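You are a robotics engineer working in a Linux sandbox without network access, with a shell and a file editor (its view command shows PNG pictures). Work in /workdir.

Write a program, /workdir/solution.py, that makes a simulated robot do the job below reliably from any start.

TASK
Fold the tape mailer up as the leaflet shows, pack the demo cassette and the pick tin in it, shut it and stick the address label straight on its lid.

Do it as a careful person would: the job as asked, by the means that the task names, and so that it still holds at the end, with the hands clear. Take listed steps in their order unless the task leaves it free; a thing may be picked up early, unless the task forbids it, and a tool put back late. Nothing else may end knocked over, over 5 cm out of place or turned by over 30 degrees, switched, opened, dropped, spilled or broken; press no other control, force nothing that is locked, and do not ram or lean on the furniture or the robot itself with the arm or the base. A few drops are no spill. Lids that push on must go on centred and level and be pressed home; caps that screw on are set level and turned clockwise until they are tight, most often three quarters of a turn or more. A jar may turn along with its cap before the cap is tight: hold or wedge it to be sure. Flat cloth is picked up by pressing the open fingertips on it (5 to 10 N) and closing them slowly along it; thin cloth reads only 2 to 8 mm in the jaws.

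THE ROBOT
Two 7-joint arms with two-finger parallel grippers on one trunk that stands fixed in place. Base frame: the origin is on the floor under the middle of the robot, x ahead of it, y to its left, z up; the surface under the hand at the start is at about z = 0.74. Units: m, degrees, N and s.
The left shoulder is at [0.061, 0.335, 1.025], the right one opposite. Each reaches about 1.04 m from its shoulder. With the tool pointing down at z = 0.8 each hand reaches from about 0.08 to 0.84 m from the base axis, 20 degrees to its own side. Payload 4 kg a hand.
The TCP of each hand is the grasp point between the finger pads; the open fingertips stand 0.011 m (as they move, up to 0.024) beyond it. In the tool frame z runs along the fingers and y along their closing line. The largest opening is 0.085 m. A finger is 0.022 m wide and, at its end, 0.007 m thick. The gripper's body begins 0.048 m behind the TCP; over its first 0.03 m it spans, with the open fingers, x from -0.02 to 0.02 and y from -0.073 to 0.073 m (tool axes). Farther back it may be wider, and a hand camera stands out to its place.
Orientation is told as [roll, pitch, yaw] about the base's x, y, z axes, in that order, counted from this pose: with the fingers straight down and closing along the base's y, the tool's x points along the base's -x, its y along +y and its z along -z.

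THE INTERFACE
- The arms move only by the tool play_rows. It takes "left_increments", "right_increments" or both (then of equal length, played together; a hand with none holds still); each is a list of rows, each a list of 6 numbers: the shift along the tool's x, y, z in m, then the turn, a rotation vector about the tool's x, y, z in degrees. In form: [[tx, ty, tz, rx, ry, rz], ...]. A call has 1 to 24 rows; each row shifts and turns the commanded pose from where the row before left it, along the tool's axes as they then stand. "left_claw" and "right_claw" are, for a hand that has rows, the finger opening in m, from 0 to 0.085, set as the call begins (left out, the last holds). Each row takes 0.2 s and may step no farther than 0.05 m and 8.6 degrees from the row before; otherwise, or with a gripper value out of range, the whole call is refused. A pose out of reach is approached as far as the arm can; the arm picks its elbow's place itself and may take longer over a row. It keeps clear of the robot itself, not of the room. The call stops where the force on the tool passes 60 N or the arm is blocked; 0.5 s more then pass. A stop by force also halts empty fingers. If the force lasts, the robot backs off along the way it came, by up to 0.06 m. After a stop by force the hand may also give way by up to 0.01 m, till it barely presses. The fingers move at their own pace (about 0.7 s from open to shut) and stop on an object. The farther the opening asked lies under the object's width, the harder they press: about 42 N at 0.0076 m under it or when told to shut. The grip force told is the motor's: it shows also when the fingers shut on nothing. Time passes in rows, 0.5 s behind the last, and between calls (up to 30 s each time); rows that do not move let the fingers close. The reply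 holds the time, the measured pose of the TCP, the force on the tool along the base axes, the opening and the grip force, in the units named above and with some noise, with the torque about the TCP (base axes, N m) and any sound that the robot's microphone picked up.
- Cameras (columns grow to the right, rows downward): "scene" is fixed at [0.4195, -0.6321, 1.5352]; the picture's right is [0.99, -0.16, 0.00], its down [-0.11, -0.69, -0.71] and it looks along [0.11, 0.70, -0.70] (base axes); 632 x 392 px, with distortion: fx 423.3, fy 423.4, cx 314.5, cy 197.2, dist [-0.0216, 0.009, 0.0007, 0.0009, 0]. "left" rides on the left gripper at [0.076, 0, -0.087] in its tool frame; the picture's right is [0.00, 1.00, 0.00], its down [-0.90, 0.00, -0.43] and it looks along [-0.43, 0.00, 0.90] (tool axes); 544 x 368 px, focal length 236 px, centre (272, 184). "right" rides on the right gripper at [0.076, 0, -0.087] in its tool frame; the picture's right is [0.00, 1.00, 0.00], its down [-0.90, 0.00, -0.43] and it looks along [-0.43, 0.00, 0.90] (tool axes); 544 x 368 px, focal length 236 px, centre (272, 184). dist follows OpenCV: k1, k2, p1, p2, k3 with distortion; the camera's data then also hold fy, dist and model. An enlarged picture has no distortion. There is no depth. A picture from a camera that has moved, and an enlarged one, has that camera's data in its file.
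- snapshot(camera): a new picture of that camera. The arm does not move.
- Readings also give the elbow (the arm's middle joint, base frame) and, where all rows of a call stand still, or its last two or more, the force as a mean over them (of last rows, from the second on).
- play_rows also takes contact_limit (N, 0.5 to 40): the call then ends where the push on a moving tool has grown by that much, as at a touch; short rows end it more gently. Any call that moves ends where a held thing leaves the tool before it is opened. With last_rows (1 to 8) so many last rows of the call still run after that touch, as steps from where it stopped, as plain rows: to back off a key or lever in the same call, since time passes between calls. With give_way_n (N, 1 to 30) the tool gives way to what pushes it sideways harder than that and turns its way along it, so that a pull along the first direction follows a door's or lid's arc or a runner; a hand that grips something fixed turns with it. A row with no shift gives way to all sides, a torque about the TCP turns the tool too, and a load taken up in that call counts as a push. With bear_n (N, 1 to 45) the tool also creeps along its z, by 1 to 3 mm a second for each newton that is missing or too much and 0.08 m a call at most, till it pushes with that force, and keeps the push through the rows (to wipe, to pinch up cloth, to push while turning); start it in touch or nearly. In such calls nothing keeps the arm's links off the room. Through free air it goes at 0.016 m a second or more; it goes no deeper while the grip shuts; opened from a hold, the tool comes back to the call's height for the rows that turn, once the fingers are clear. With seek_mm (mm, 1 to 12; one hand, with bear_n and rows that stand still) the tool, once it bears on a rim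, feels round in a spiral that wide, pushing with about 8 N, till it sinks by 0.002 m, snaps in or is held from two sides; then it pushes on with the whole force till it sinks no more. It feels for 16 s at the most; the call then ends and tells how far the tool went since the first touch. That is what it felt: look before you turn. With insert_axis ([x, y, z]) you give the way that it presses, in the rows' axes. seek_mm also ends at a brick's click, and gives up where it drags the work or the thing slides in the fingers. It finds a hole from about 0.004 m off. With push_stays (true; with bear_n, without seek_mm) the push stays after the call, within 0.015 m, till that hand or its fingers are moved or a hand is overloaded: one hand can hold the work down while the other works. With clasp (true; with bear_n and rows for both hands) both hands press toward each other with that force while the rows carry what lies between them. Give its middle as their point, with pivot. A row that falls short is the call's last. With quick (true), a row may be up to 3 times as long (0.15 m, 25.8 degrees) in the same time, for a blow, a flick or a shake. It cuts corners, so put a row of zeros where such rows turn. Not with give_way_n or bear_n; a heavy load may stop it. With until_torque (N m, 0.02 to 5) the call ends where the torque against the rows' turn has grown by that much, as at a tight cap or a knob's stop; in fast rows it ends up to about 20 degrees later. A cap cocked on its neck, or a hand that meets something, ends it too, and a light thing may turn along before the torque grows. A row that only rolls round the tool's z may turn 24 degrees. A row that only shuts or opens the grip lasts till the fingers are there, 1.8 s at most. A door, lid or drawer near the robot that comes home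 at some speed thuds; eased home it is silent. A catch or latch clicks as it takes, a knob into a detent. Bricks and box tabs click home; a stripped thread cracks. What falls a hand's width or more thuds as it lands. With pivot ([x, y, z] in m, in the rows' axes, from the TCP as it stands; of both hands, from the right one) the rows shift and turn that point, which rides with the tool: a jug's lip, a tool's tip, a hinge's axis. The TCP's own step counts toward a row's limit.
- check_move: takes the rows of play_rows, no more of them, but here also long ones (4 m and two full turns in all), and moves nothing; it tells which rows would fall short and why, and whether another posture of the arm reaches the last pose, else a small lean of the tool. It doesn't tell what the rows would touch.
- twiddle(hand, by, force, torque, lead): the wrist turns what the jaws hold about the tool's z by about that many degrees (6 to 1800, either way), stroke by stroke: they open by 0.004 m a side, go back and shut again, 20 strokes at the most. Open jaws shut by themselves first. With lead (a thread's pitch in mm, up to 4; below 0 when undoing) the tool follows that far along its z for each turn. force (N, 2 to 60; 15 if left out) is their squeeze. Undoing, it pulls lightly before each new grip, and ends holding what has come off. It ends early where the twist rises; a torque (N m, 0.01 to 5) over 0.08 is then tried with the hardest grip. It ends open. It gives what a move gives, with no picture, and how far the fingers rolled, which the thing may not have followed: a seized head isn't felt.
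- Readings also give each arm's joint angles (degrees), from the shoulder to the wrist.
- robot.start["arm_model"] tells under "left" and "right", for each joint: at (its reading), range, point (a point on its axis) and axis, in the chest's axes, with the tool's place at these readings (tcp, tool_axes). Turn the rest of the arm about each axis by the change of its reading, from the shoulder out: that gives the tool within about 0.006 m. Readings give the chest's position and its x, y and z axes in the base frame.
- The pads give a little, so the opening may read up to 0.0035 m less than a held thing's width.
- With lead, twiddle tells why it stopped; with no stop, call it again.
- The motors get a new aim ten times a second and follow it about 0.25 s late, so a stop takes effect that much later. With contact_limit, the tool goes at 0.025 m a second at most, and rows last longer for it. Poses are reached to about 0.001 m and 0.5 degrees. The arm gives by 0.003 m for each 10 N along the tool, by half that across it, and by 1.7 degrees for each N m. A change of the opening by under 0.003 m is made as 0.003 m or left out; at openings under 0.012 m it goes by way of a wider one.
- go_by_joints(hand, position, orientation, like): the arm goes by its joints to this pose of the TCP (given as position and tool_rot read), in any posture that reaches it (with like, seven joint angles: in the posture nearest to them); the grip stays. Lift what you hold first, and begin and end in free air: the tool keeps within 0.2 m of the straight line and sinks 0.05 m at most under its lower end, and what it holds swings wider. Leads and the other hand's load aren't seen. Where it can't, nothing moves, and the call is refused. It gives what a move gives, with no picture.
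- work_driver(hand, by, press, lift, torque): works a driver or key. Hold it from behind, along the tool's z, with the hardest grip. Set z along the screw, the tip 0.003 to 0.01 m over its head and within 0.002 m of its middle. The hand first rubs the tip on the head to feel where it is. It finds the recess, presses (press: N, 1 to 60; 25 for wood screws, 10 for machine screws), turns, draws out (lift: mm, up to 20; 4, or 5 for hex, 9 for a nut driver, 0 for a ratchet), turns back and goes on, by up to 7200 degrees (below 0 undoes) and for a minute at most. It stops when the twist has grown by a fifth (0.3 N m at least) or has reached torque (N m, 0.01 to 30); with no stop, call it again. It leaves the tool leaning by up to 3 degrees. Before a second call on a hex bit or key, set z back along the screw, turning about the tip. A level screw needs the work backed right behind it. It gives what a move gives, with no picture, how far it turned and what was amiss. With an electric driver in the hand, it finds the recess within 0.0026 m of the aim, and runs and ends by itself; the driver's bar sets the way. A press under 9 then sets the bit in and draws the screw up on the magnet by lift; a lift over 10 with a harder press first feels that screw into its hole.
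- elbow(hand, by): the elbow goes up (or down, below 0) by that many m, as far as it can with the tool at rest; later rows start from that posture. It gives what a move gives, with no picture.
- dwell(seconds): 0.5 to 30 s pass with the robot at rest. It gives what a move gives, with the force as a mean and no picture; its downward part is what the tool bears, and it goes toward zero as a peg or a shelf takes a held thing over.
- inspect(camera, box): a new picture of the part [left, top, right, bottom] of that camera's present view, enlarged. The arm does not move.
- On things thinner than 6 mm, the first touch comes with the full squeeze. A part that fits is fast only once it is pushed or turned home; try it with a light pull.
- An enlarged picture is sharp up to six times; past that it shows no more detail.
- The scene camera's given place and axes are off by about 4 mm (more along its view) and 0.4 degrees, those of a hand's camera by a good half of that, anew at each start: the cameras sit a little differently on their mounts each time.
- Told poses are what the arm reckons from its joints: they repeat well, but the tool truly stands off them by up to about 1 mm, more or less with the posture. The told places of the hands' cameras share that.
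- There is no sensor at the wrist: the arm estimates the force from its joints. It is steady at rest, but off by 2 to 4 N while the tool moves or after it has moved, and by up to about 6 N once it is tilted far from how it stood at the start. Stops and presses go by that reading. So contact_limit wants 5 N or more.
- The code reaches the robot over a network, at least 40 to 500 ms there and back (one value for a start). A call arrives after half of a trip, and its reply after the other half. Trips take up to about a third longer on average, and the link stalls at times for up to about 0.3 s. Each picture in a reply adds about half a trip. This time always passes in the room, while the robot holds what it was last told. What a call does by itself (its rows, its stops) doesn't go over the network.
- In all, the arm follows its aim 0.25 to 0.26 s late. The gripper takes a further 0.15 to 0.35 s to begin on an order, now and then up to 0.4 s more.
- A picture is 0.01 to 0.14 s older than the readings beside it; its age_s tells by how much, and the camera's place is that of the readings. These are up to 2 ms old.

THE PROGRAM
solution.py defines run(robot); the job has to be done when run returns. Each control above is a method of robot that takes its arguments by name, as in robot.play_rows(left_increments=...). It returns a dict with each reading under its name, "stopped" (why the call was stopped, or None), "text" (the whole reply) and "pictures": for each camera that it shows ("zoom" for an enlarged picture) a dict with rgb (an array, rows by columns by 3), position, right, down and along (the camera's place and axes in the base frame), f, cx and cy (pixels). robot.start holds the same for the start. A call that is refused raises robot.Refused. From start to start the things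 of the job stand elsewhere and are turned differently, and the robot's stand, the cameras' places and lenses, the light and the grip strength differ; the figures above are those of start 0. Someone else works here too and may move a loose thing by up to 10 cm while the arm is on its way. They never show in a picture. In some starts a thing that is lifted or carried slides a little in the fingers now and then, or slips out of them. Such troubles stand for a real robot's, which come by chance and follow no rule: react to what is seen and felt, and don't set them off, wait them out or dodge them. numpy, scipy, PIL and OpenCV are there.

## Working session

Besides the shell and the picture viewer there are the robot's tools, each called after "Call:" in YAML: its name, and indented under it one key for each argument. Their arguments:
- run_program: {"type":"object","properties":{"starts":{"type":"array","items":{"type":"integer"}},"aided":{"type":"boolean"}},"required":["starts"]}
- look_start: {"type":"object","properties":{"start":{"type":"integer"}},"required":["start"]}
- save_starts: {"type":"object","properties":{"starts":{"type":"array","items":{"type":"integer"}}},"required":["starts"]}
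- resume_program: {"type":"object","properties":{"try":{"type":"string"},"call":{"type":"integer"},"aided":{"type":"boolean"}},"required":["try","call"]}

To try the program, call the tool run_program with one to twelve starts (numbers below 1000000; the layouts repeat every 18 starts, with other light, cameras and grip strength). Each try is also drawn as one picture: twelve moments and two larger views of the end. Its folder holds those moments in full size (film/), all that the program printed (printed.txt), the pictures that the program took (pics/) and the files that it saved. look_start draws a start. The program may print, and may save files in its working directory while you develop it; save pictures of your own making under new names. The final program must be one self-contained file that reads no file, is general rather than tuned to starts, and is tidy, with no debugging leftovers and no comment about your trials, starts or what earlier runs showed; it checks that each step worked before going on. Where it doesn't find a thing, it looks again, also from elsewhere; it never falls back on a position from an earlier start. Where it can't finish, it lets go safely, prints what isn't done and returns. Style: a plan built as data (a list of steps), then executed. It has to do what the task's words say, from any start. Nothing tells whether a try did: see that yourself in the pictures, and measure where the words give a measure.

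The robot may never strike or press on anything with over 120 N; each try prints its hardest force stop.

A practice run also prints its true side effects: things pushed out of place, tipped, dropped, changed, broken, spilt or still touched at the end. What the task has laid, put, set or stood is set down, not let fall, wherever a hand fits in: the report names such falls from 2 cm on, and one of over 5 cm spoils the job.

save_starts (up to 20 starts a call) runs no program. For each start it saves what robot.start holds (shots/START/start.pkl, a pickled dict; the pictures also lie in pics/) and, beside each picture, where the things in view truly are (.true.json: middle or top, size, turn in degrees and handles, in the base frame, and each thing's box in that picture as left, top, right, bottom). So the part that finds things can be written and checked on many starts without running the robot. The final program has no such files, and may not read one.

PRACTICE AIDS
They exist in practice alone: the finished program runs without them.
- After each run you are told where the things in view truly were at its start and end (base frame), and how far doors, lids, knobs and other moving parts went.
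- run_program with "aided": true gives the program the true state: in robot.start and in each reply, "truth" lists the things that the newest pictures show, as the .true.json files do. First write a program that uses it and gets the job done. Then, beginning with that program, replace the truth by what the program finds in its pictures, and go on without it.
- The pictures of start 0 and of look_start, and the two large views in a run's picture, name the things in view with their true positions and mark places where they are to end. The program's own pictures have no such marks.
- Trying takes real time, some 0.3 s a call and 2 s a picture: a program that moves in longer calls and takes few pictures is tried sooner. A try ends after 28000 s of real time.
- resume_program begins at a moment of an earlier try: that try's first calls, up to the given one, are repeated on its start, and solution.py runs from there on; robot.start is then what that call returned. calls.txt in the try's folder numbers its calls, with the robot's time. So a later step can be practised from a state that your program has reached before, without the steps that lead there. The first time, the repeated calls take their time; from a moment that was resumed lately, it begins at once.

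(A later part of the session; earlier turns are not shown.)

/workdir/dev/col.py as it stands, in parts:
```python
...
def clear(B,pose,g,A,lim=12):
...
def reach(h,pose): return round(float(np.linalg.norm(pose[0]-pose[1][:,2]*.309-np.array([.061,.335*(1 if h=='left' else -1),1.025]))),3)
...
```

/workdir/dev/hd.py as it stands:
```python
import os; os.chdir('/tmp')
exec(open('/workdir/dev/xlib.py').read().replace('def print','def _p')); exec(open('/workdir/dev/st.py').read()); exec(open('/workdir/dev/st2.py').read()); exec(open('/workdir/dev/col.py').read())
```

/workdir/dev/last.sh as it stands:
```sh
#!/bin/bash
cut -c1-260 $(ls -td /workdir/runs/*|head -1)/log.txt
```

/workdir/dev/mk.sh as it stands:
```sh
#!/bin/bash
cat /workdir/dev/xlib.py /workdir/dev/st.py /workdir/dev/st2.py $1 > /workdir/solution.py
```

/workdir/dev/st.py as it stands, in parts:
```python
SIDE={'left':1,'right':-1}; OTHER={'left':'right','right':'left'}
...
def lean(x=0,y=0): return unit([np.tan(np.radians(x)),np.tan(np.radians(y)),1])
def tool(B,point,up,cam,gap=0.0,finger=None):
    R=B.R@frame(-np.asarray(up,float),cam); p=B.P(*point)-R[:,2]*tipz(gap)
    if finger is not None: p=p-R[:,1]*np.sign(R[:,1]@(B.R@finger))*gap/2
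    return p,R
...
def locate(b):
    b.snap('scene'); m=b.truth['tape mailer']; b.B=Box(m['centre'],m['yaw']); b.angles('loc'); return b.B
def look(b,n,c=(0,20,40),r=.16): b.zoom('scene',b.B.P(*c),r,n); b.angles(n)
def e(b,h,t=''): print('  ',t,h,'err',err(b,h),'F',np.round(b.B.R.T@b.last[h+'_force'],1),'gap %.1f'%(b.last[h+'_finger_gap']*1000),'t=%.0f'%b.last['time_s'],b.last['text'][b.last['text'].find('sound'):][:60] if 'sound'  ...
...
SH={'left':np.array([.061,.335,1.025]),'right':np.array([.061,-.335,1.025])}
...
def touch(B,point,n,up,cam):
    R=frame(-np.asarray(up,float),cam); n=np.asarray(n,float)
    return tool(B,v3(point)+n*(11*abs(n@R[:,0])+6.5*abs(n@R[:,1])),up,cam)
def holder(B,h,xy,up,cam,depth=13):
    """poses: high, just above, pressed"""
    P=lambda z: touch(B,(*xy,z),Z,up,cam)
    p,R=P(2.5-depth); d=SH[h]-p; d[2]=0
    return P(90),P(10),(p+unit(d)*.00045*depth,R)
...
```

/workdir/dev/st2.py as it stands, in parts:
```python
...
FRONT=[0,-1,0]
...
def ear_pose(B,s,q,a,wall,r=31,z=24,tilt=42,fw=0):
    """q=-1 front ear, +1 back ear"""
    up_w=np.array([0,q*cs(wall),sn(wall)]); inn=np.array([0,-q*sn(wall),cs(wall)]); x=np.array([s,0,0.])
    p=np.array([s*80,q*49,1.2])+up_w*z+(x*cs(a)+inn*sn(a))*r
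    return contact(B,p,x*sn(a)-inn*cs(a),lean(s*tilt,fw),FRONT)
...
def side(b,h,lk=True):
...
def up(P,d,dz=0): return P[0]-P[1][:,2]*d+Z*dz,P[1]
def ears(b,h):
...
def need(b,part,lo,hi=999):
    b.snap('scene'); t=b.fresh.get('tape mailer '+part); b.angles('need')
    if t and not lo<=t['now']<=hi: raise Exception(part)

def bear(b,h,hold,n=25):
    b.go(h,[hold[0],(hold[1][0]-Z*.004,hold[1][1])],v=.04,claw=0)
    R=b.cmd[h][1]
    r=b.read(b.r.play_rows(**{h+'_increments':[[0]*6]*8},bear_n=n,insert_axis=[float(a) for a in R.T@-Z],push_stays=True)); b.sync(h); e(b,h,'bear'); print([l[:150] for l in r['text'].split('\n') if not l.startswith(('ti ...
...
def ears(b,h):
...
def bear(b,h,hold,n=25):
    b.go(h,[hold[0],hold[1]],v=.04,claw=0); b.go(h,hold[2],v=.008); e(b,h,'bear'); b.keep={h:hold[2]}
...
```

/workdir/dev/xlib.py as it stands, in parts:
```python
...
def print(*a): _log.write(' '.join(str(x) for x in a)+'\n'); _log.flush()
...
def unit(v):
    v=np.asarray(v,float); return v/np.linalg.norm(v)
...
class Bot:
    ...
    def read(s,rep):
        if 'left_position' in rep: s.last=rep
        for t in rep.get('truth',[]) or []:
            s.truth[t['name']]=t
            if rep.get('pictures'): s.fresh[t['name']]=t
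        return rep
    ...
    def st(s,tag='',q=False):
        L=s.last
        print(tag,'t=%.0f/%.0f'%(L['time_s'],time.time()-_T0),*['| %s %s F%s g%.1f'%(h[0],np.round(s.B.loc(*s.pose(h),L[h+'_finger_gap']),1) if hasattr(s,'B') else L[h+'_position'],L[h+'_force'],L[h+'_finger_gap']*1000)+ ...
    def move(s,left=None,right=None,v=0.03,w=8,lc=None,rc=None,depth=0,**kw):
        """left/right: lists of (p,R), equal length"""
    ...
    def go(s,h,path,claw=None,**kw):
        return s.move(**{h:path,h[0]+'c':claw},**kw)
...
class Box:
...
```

```bash
cd /workdir/dev; ./last.sh
```

```text
   19 left err [ 0.  -0.4 -0.6] F [-2.6  0.7 -1. ] gap 21.6 t=214 
   press right err [1.7 0.2 8.1] F [-3.2  0.8 18.9] gap 0.0 t=218 
   squeezed left err [ 0.4 -0.1 -0.8] F [-2.8 -1.3 -0.4] gap 15.3 t=219 
n1 back=81 front=82 -backear=-7 -frontear=-7 +backear=90 +frontear=90 +inner=128 +outer=90 +walltop=38 tuckflap=23 [0.421, 0.03, 0.743] 91.0
   press right err [ 0.3  0.1 13.1] F [-8.7  1.7 27.9] gap 0.0 t=221 
   14 left err [ 2.8 -0.3 -1.1] F [ 4.5 -0.9 -1.2] gap 14.8 t=222 
o01 back=82 front=82 +backear=89 +frontear=89 +inner=93 +outer=89 +walltop=77 tuckflap=23 [0.42, 0.03, 0.743] 91.0
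   squeezed left err [ 2.3 -0.1 -0.6] F [ 4.3 -0.1 -0.1] gap 10.4 t=224 
    right err [-0.1 -0.1 11.8] F [-7.4  1.5 26.8] gap 0.0 t=224 
p01 back=82 front=82 +backear=89 +frontear=89 +inner=109 +outer=90 +walltop=71 tuckflap=23 [0.42, 0.03, 0.743] 91.0
   14 left err [ 3.1 -0.4 -0.8] F [ 4.7 -1.5 -1. ] gap 14.8 t=227 
o11 back=82 front=82 +backear=89 +frontear=89 +inner=101 +outer=90 +walltop=78 tuckflap=23 [0.42, 0.03, 0.744] 90.0
   squeezed left err [ 3.2 -0.3 -0.7] F [ 4.3 -1.3  0.2] gap 9.9 t=228 
    right err [ 0.2 -0.6 11.2] F [-7.   1.7 24.6] gap 0.0 t=228 
p11 back=82 front=82 +backear=89 +frontear=89 +inner=102 +outer=90 +walltop=78 tuckflap=23 [0.42, 0.03, 0.743] 90.0
   14 left err [ 3.1 -0.4 -1. ] F [ 3.7 -1.4 -0.1] gap 14.4 t=230 
o21 back=82 front=82 +backear=89 +frontear=89 +inner=100 +outer=90 +walltop=79 tuckflap=23 [0.42, 0.03, 0.743] 90.0
   squeezed left err [ 3.  -0.3 -0.7] F [ 5.3 -2.7 -1.2] gap 9.7 t=232 
    right err [ 0.3 -0.3 11.3] F [-7.1  2.  25.4] gap 0.0 t=232 
p21 back=82 front=82 +backear=89 +frontear=89 +inner=101 +outer=90 +walltop=79 tuckflap=23 [0.42, 0.03, 0.742] 90.0
TEXT heard: click
   opened left err [ 0.6  0.4 -0.5] F [-0.5 -0.9 -0.6] gap 24.8 t=234 
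q1 back=88 front=88 +backear=89 +frontear=89 +inner=98 +outer=90 +walltop=81 tuckflap=23 [0.42, 0.03, 0.746] 90.0
r1 back=88 front=88 +backear=89 +frontear=89 +inner=99 +outer=90 +walltop=80 tuckflap=21 [0.42, 0.029, 0.743] 90.0
s back=88 front=88 +backear=89 +frontear=89 +inner=99 +outer=90 +walltop=80 tuckflap=21 [0.419, 0.029, 0.743] 89.0
```

```bash
cd /workdir/dev
cat >> st2.py <<'E'
def click(b,h,hold,lk=True):
    o=OTHER[h]; s=SIDE[h]; B=b.B; b.heard=False
    LK=lambda n:look(b,n+str(s),(s*70,0,40),.1) if lk else None
    T=lambda x,y,z,t:tool(B,(s*x,y,z),lean(0,-t),FRONT)
    def R(x,z):
        p,Q=touch(B,(s*x,13,z),Z,lean(-s*48,-13),FRONT); d=SH[o]-p; d[2]=0
        return p+unit(d)*.00035*max(0,59-z),Q
    b.go(h,[T(72,-4,28,12),T(71,-19,37,31)],claw=.028); b.go(h,[T(74,-19,37,31)]*2,claw=.019); e(b,h,'19')
    b.go(o,[hold[1],R(-10,50),R(40,76),R(86.5,74),R(86.5,66)],v=.04); b.keep={}
    for i,x in enumerate((86.5,84.5,83,85.5)):
        b.go(o,[R(x,65),R(x,55),R(x,44)],v=.005); e(b,o,'press'); LK('n%d'%i)
        if b.heard: break
        b.go(h,[T(78.5,-19,37,31)]*3,claw=.005); e(b,h,'squeezed'); LK('o%d'%i)
        if b.heard: break
        b.go(h,[T(77,-19,37,31)]*3,claw=.014); e(b,h,'14'); LK('p%d'%i)
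        if b.heard: break
        b.go(h,[T(78.5,-19,37,31)]*3,claw=.005); e(b,h,'squeezed'); LK('q%d'%i)
        if b.heard: break
        b.go(o,R(x,65),v=.01); b.go(h,[T(77,-19,37,31)]*3,claw=.013)
    b.go(o,[R(86,72),R(20,70),up(R(20,70),.06)]); b.go(h,[T(79,-19,37,31)]*2+[up(T(79,-19,37,31),.07)],claw=.025); LK('r')
    if not b.heard: raise Exception('no click')
E
sed -i "s/        if 'left_position' in rep: s.last=rep/        if 'left_position' in rep: s.last=rep\n        if 'click' in rep.get('text',''): s.heard=True/" xlib.py
cat > e39.py <<'E'
def run(robot):
    b=Bot(robot); h='left'; o='right'; s=1; b.B=B=Box((.419,.029),90)
    hold=holder(B,'right',(-20,-8),lean(-38,-10),FRONT); b.cmd[o]=hold[2]
    click(b,h,hold); B=locate(b); b.st(q=1)
    h,o=o,h; s=-1
    hold=holder(B,o,(20,-8),lean(38,-10),FRONT)
    b.move(right=[tool(B,(-100,-30,130),lean(-42,-10),FRONT),tool(B,(-160,-70,110),lean(-42,0),FRONT)],left=[tool(B,(100,-30,130),lean(25,-20),FRONT),hold[0]],rc=0,lc=0,v=.045); bear(b,o,hold); B=locate(b)
    ears(b,h); B=locate(b); side(b,h,False); need(b,'left outer wall',80); click(b,h,hold); look(b,'z',r=.2)
E
./mk.sh e39.py; cat > c3.py <<'E'
exec(open('/workdir/dev/hd.py').read())
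B=Box((.42,.03),90)
A={'front':88,'back':88,'lid':0,'tuck':23,'fear+':90,'bear+':90,'out+':90,'top+':80,'in+':100}
hold=holder(B,'left',(20,-8),lean(38,-10),FRONT); print([clear(B,p,0,A,14) for p in hold[:2]],reach('left',hold[2]))
hold=holder(B,'left',(10,-8),lean(36,-10),FRONT); print([clear(B,p,0,A,14) for p in hold[:2]],reach('left',hold[2]))
R=lambda x,z:touch(B,(x,13,z),Z,lean(-48,-13),FRONT)
print([clear(B,p,0,A,14) for p in (R(86,55),R(86,72),R(20,70),up(R(20,70),.06),R(-10,50),R(40,76))])
for q in(-1,1): print([reach('right',ear_pose(B,-1,q,a,88,r=31,z=13,fw=-8*(q>0),tilt=48 if q>0 else 42)) for a in(-30,30,90,143)])
E
python3 c3.py
```

```text
[{}, {'f:base': 8, 'H:front': 12, 'H:fear+': -1, 'H:bear+': 6, 'H:out+': -1, 'H:top+': -1, 'H:in+': -1, 'f:table': 9}] 0.417
[{'H:tuck': 10}, {'f:base': 8, 'H:front': 11, 'H:fear+': -1, 'H:bear+': 6, 'H:out+': -1, 'H:top+': -1, 'H:in+': -1, 'f:table': 10}] 0.422
[{'H:lid': 4, 'H:tuck': 1, 'f:bear+': 5, 'f:out+': 0, 'f:top+': -1, 'f:in+': 0}, {'H:lid': 5, 'H:tuck': -1, 'f:top+': 13, 'f:in+': 13}, {'H:lid': 5, 'H:tuck': -1, 'H:wing-': 5}, {}, {'H:lid': 10, 'H:wing-': 4}, {'H:lid': 5, 'H:tuck': -1, 'H:wing-': 11}]
[0.442, 0.407, 0.382, 0.388]
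[0.315, 0.348, 0.376, 0.376]
```

```bash
cd /workdir/dev; ls; wc -l xlib.py st.py st2.py e39.py
```

```text
blank_ortho.npy
c1.py
c2.py
c3.py
col.py
e1.py
e10.py
e11.py
e12.py
e13.py
e14.py
e15.py
e16.py
e17.py
e18.py
e19.py
e2.py
e20.py
e21.py
e22.py
e23.py
e24.py
e25.py
e26.py
e27.py
e28.py
e29.py
e3.py
e30.py
e31.py
e32.py
e33.py
e34.py
e35.py
e36.py
e37.py
e38.py
e39.py
e4.py
e5.py
e6.py
e7.py
e8.py
e9.py
feas.py
hd.py
last.sh
mk.sh
mont.py
ortho.py
st.py
st2.py
xlib.py
  138 xlib.py
   66 st.py
  246 st2.py
    8 e39.py
  458 total
```

```bash
cd /workdir/dev; cat xlib.py; cat st.py
```

```text
import numpy as np, cv2, time
from PIL import Image
from scipy.spatial.transform import Rotation as Rot
_log=open('log.txt','w'); _T0=time.time()
def print(*a): _log.write(' '.join(str(x) for x in a)+'\n'); _log.flush()
R0=np.diag([-1.,1.,-1.])
def unit(v):
    v=np.asarray(v,float); return v/np.linalg.norm(v)
def rot(axis,deg): return Rot.from_rotvec(unit(axis)*np.radians(deg)).as_matrix()
def Rz(a): return rot([0,0,1],a)
def frame(z,x):
    z=unit(z); x=unit(np.asarray(x,float)-z*np.dot(x,z)); return np.column_stack([x,np.cross(z,x),z])
def tipz(gap):
    g=np.clip(gap,0,0.085)
    return float(np.interp(g,[0,.02,.04,.06,.075,.085],[.024,.0235,.0218,.0185,.0145,.011]))
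class Bot:
    def __init__(s,robot):
        s.r=robot; s.last=robot.start; s.cmd={}; s.n=0; s.truth={}; s.fresh={}
        s.read(robot.start); s.sc=robot.start.get('pictures',{}).get('scene')
        if s.sc is None: s.sc=s.snap('scene')
        if 'left_position' not in robot.start: s.read(robot.dwell(seconds=.5))
        for h in ('left','right'): s.sync(h)
    def read(s,rep):
        if 'left_position' in rep: s.last=rep
        if 'click' in rep.get('text',''): s.heard=True
        for t in rep.get('truth',[]) or []:
            s.truth[t['name']]=t
            if rep.get('pictures'): s.fresh[t['name']]=t
        return rep
    def pose(s,h):
        return np.array(s.last[h+'_position'],float), Rot.from_euler('xyz',s.last[h+'_tool_rot'],degrees=True).as_matrix()@R0
    def sync(s,h): s.cmd[h]=s.pose(h)
    def st(s,tag='',q=False):
        L=s.last
        print(tag,'t=%.0f/%.0f'%(L['time_s'],time.time()-_T0),*['| %s %s F%s g%.1f'%(h[0],np.round(s.B.loc(*s.pose(h),L[h+'_finger_gap']),1) if hasattr(s,'B') else L[h+'_position'],L[h+'_force'],L[h+'_finger_gap']*1000)+(' q%s'%[round(a) for a in L[h+'_joint angles']] if q else '') for h in('left','right')])
    def move(s,left=None,right=None,v=0.03,w=8,lc=None,rc=None,depth=0,**kw):
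        """left/right: lists of (p,R), equal length"""
        paths={h:(p if isinstance(p,list) else [p]) for h,p in(('left',left),('right',right)) if p is not None}
        if depth==0 and hasattr(s,'keep'): s.keep={h:P for h,P in s.keep.items() if h not in paths or paths[h][-1] is P}
        n=len(next(iter(paths.values()))); rows={h:[] for h in paths}; poses={h:[] for h in paths}
        cur={h:s.cmd[h] for h in paths}
        for i in range(n):
            k=1
            for h in paths:
                p,R=paths[h][i]
                k=max(k,int(np.ceil(max(np.linalg.norm(p-cur[h][0])/v,np.degrees(Rot.from_matrix(cur[h][1].T@R).magnitude())/w)-1e-6)))
            for h in paths:
                p0,Ra=cur[h]; p,R=paths[h][i]; rv=Rot.from_matrix(Ra.T@R).as_rotvec(); pp,Rp=p0,Ra
                for j in range(1,k+1):
                    pj=p0+(p-p0)*j/k; Rj=Ra@Rot.from_rotvec(rv*j/k).as_matrix()
                    rows[h].append([*map(float,Rp.T@(pj-pp)),*map(float,np.degrees(rv/k))]); poses[h].append((pj,Rj)); pp,Rp=pj,Rj
                cur[h]=(np.array(p,float),R)
        N=len(next(iter(rows.values())))
        for a in range(0,N,24):
            args={h+'_increments':rows[h][a:a+24] for h in rows}
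            if lc is not None: args['left_claw']=lc
            if rc is not None: args['right_claw']=rc
            rep=s.read(s.r.play_rows(**args,**kw))
            for h in rows: s.cmd[h]=poses[h][min(a+24,N)-1]
            for l in rep['text'].split('\n'):
                if not l.startswith(('stops so far','time_s','left_','right_','chest','left joints','right joints')): print('TEXT',l[:200])
            if 'out of reach' in rep['text']: s.st('SHORT',q=1); raise Exception('short')
            if rep['stopped'] or 'bear_n' in kw:
                if rep['stopped'] and 'passed its limit' in rep['stopped']: raise Exception('force')
                if rep['stopped'] and 'held thing' in rep['stopped'] and depth<3:
                    k=a+int(rep['stopped'].split('row ')[1].split()[0])-1
                    for h in rows: s.sync(h)
                    for h,P in getattr(s,'keep',{}).items():
                        if h not in rows: s.sync(h); s.move(**{h:P},v=.008)
                    return s.move(**{h:poses[h][min(k,N-1):] for h in rows},v=min(v*1.3,.048),w=max(w,8.5),lc=lc,rc=rc,depth=depth+1,**kw)
                for h in rows: s.sync(h)
                if rep['stopped']: break
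        for h in rows:
            if np.linalg.norm(s.last[h+'_force'])<4 and np.linalg.norm(s.pose(h)[0]-s.cmd[h][0])>.005: print('RESYNC',h,s.pose(h)[0]-s.cmd[h][0]); s.sync(h)
        return rep
    def go(s,h,path,claw=None,**kw):
        return s.move(**{h:path,h[0]+'c':claw},**kw)
    def check(s,h,path,tag=''):
        p0,Ra=s.cmd[h]; rows=[]
        for p,R in path: rows.append([*map(float,Ra.T@(p-p0)),*map(float,np.degrees(Rot.from_matrix(Ra.T@R).as_rotvec()))]); p0,Ra=p,R
        t=s.r.check_move(**{h+'_increments':rows})['text']; print('CHECK',tag,t[:250].replace('\n',' | '))
    def claw(s,h,g):
        return s.read(s.r.play_rows(**{h+'_increments':[[0]*6],h+'_claw':g}))
    def snap(s,cam,name=None):
        p=s.read(s.r.snapshot(camera=cam))['pictures'][cam]
        if name: Image.fromarray(p['rgb']).save(name+'.png')
        return p
    def zoom(s,cam,centre,radius,name=None):
        p=s.sc if cam=='scene' else s.snap(cam)
        d=np.asarray(centre)-p['position']; z=d@p['along']; u=p['cx']+p['f']*(d@p['right'])/z; v=p['cy']+p['f']*(d@p['down'])/z; r=radius*p['f']/z
        H,W=p['rgb'].shape[:2]
        box=[int(max(0,u-r*1.5)),int(max(0,v-r)),int(min(W,u+r*1.5)),int(min(H,v+r))]
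        q=s.read(s.r.inspect(camera=cam,box=box))['pictures']['zoom']
        if name: Image.fromarray(q['rgb']).save(name+'.png')
        return q
    def angles(s,tag=''):
        print(tag,' '.join('%s=%.0f'%(n[12:].replace('right ','+').replace('left ','-').replace(' wall','').replace(' ',''),t['now']) for n,t in sorted(s.fresh.items()) if 'now' in t and abs(t['now'])>1.4), s.fresh.get('tape mailer',{}).get('centre'),s.fresh.get('tape mailer',{}).get('yaw')); s.fresh={}
class Box:
    def __init__(s,c,yaw,z=0.74): s.o=np.array([c[0],c[1],z]); s.R=Rz(yaw)
    def P(s,x,y,z): return s.o+s.R@np.array([x,y,z])/1000
    def loc(s,p,R,gap=0): return s.R.T@(p+R[:,2]*tipz(gap)-s.o)*1000
    def tip(s,xyz,zdir,xdir,gap=0.0,off=(0,0,0)):
        R=s.R@frame(zdir,xdir)
        return s.P(*xyz)-R@(np.array([0,0,tipz(gap)])+np.array(off)/1000),R
class Kin:
    def __init__(s,m,chest=(0,0,1.0247)):
        s.at=np.array(m['at']); s.rng=np.array(m['range']); s.pt=np.array(m['point'])+chest; s.ax=np.array([unit(a) for a in m['axis']])
        s.tcp=np.array(m['tcp'])+chest; s.R=Rot.from_matrix(np.array(m['tool_axes']).T).as_matrix()
    def fk(s,q):
        Rs=Rot.from_rotvec(s.ax*np.radians(q-s.at)[:,None]).as_matrix()
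        R=np.eye(3); t=np.zeros(3); P=[];A=[]
        for i in range(7):
            P.append(R@s.pt[i]+t); A.append(R@s.ax[i])
            t=t+R@(s.pt[i]-Rs[i]@s.pt[i]); R=R@Rs[i]
        return R@s.tcp+t,R@s.R,np.array(P),np.array(A)
    def ik(s,p,R,q0,centre=0.0,it=60):
        q=np.array(q0,float); mid=s.rng.mean(1); half=(s.rng[:,1]-s.rng[:,0])/2
        for i in range(it):
            pc,Rc,P,A=s.fk(q)
            e=np.r_[p-pc,.3*Rot.from_matrix(R@Rc.T).as_rotvec()]
            if np.abs(e).max()<1e-4 and (centre==0 or i>25): break
            J=np.vstack([np.cross(A,pc-P).T,.3*A.T]); Ji=J.T@np.linalg.inv(J@J.T+1e-4*np.eye(6))
            dq=Ji@e
            if centre and i<it-10: dq+=(np.eye(7)-Ji@J)@(-centre*((q-mid)/half)**5)
            dq*=min(1,.3/max(np.abs(dq).max(),1e-9))
            q=np.clip(q+np.degrees(dq),s.rng[:,0],s.rng[:,1])
        return q,np.abs(e).max()
HOME={'left':[0,30,0,80,0,70,0],'right':[0,30,0,80,0,70,0]}
def eul(R): return [float(a) for a in Rot.from_matrix(R@R0.T).as_euler('xyz',degrees=True)]
def jgo(b,h,pose,like=None):
    kw={} if like is None else {'like':[float(a) for a in like]}
    b.read(b.r.go_by_joints(hand=h,position=[float(a) for a in pose[0]],orientation=eul(pose[1]),**kw)); b.sync(h); b.go(h,pose)
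np.set_printoptions(suppress=True)
def about(pose,point,axis,deg):
    Q=rot(axis,deg); return point+Q@(pose[0]-point),Q@pose[1]
def err(b,h): return np.round(b.B.R.T@(b.pose(h)[0]-b.cmd[h][0])*1000,1)
def cs(t): return np.cos(np.radians(t))
def sn(t): return np.sin(np.radians(t))
SIDE={'left':1,'right':-1}; OTHER={'left':'right','right':'left'}
DOWN=np.diag([1.,-1.,-1.])
def lean(x=0,y=0): return unit([np.tan(np.radians(x)),np.tan(np.radians(y)),1])
def tool(B,point,up,cam,gap=0.0,finger=None):
    R=B.R@frame(-np.asarray(up,float),cam); p=B.P(*point)-R[:,2]*tipz(gap)
    if finger is not None: p=p-R[:,1]*np.sign(R[:,1]@(B.R@finger))*gap/2
    return p,R
def upright(p,az): return np.array(p,float),Rz(az)@DOWN
def locate(b):
    b.snap('scene'); m=b.truth['tape mailer']; b.B=Box(m['centre'],m['yaw']); b.angles('loc'); return b.B
def look(b,n,c=(0,20,40),r=.16): b.zoom('scene',b.B.P(*c),r,n); b.angles(n)
def e(b,h,t=''): print('  ',t,h,'err',err(b,h),'F',np.round(b.B.R.T@b.last[h+'_force'],1),'gap %.1f'%(b.last[h+'_finger_gap']*1000),'t=%.0f'%b.last['time_s'],b.last['text'][b.last['text'].find('sound'):][:60] if 'sound' in b.last['text'] else '')
def unwind(b,az):
    paths={}
    for h in SIDE:
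        a0=-SIDE[h]*180*np.sign(b.last[h+'_joint angles'][6]); p0=b.cmd[h][0]; p1=np.array([.45,SIDE[h]*.33,1.0])
        paths[h]=[upright(p0+(p1-p0)*k/4,a0+(az[h]-a0)*k/4) for k in range(1,5)]
    b.move(**paths,v=.045,w=8.5); b.st('unwound',q=1)
def drag(b,h,path,az0):
    x,y,a0=path[0]; z=.7425+tipz(.085)
    b.go(h,[upright([x,y,.85],az0),upright([x,y,z+.012],az0)],v=.045,claw=.085)
    b.go(h,upright([x,y,z-.007],az0),v=.008); e(b,h,'press')
    b.go(h,[upright([x,y,z-.007],az0+a-a0) for x,y,a in path[1:]],v=.015,w=6); e(b,h,'dragged')
    x,y,a=path[-1]
    b.go(h,[upright([x,y,z+.01],az0+a-a0)],v=.01)
def arc(hinge,r,t): return np.array([hinge[0]+r*cs(t),hinge[1]+r*sn(t)])
Z=np.array([0,0,1.])
SH={'left':np.array([.061,.335,1.025]),'right':np.array([.061,-.335,1.025])}
def v3(a): return np.array([*a,0.][:3],float)
def tilted(u,t): return unit(v3(u))*sn(t)+Z*cs(t)
def touch(B,point,n,up,cam):
    R=frame(-np.asarray(up,float),cam); n=np.asarray(n,float)
    return tool(B,v3(point)+n*(11*abs(n@R[:,0])+6.5*abs(n@R[:,1])),up,cam)
def holder(B,h,xy,up,cam,depth=13):
    """poses: high, just above, pressed"""
    P=lambda z: touch(B,(*xy,z),Z,up,cam)
    p,R=P(2.5-depth); d=SH[h]-p; d[2]=0
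    return P(90),P(10),(p+unit(d)*.00045*depth,R)
class Flap:
    def __init__(s,B,hinge,u,L,cam): s.B,s.H,s.u,s.L,s.cam=B,v3(hinge),v3(u),L,cam
    def jaw(s,a,z,t,g): return tool(s.B,s.H+s.u*a+Z*z,tilted(s.u,t),s.cam,g,s.u)
    def tip(s,a,z,t): return tool(s.B,s.H+s.u*a+Z*z,tilted(s.u,t),s.cam)
    def across(s,b,h): return (s.B.R.T@(b.pose(h)[0]-b.cmd[h][0]))@s.u*1000
def lift(b,h,F,hold,upto=70,g=.04,t=8):
    o=OTHER[h]; L=F.L
    b.move(**{h:[F.jaw(L+7,90,t,g),F.jaw(L+7,9,t,g)],o:list(hold[:2]),h[0]+'c':g,o[0]+'c':0},v=.045); 
    b.move(**{h:F.jaw(L+7,-.7,t,g),o:hold[2]},v=.006); e(b,o,'hold'); e(b,h,'down')
    b.go(h,F.jaw(L-5,-.7,t,g),v=.003); e(b,h,'in')
    d=F.across(b,h); shift=float(np.clip(d-3.7,-3,3))
    path=[]
    for a in [2,4,7,10,14,18,24,30]+list(range(40,upto+1,10)):
        i=np.interp(a,[0,30,60],[5,4,1.5]); dz=np.interp(a,[30,90],[3,5])
        path.append(F.jaw(shift+L*cs(a)-i-(dz-3)*sn(t),2.3+L*sn(a)-dz,t,g))
    b.go(h,path); e(b,h,'lifted')
def overfold(b,h,F,upto,t=15,g=.04,rest=30):
    L=F.L; r=L-13
    b.go(h,[F.jaw(L+14,L*sn(rest)+6,8,g),F.jaw(L+14,L*sn(rest)+32,8,g)],v=.03)
    b.go(h,[F.tip(L+22,L*sn(rest)+32,t),F.tip(L+22,L*sn(rest)+32,t),F.tip(L+22,L*sn(rest)+25,t),F.tip(L+20,13,t)],claw=0,v=.02)
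    def A(a): return touch(F.B,F.H+F.u*r*cs(a)+Z*(1.2+r*sn(a)),F.u*sn(a)-Z*cs(a),tilted(F.u,t),F.cam) if a>=90 else F.tip(r*cs(a)+10,r*sn(a),t)
    angles=[*range(35,upto,12),upto]
    b.go(h,[A(a) for a in angles]); e(b,h,'over')
    return [A(a) for a in angles[::-2] if a>70]+[F.tip(28,r+4,t),F.tip(28,L+20,t)]
def unhold(b,h,hold,path=()):
    path=list(path); n=max(2,len(path))
    b.move(**{h:[hold[1]]+[hold[0]]*(n-1),**({OTHER[h]:path} if path else {})},v=.045)
def away(B,h,y=0): return tool(B,(SIDE[h]*170,y,170),lean(SIDE[h]*20,0),[0,-1,0])
```

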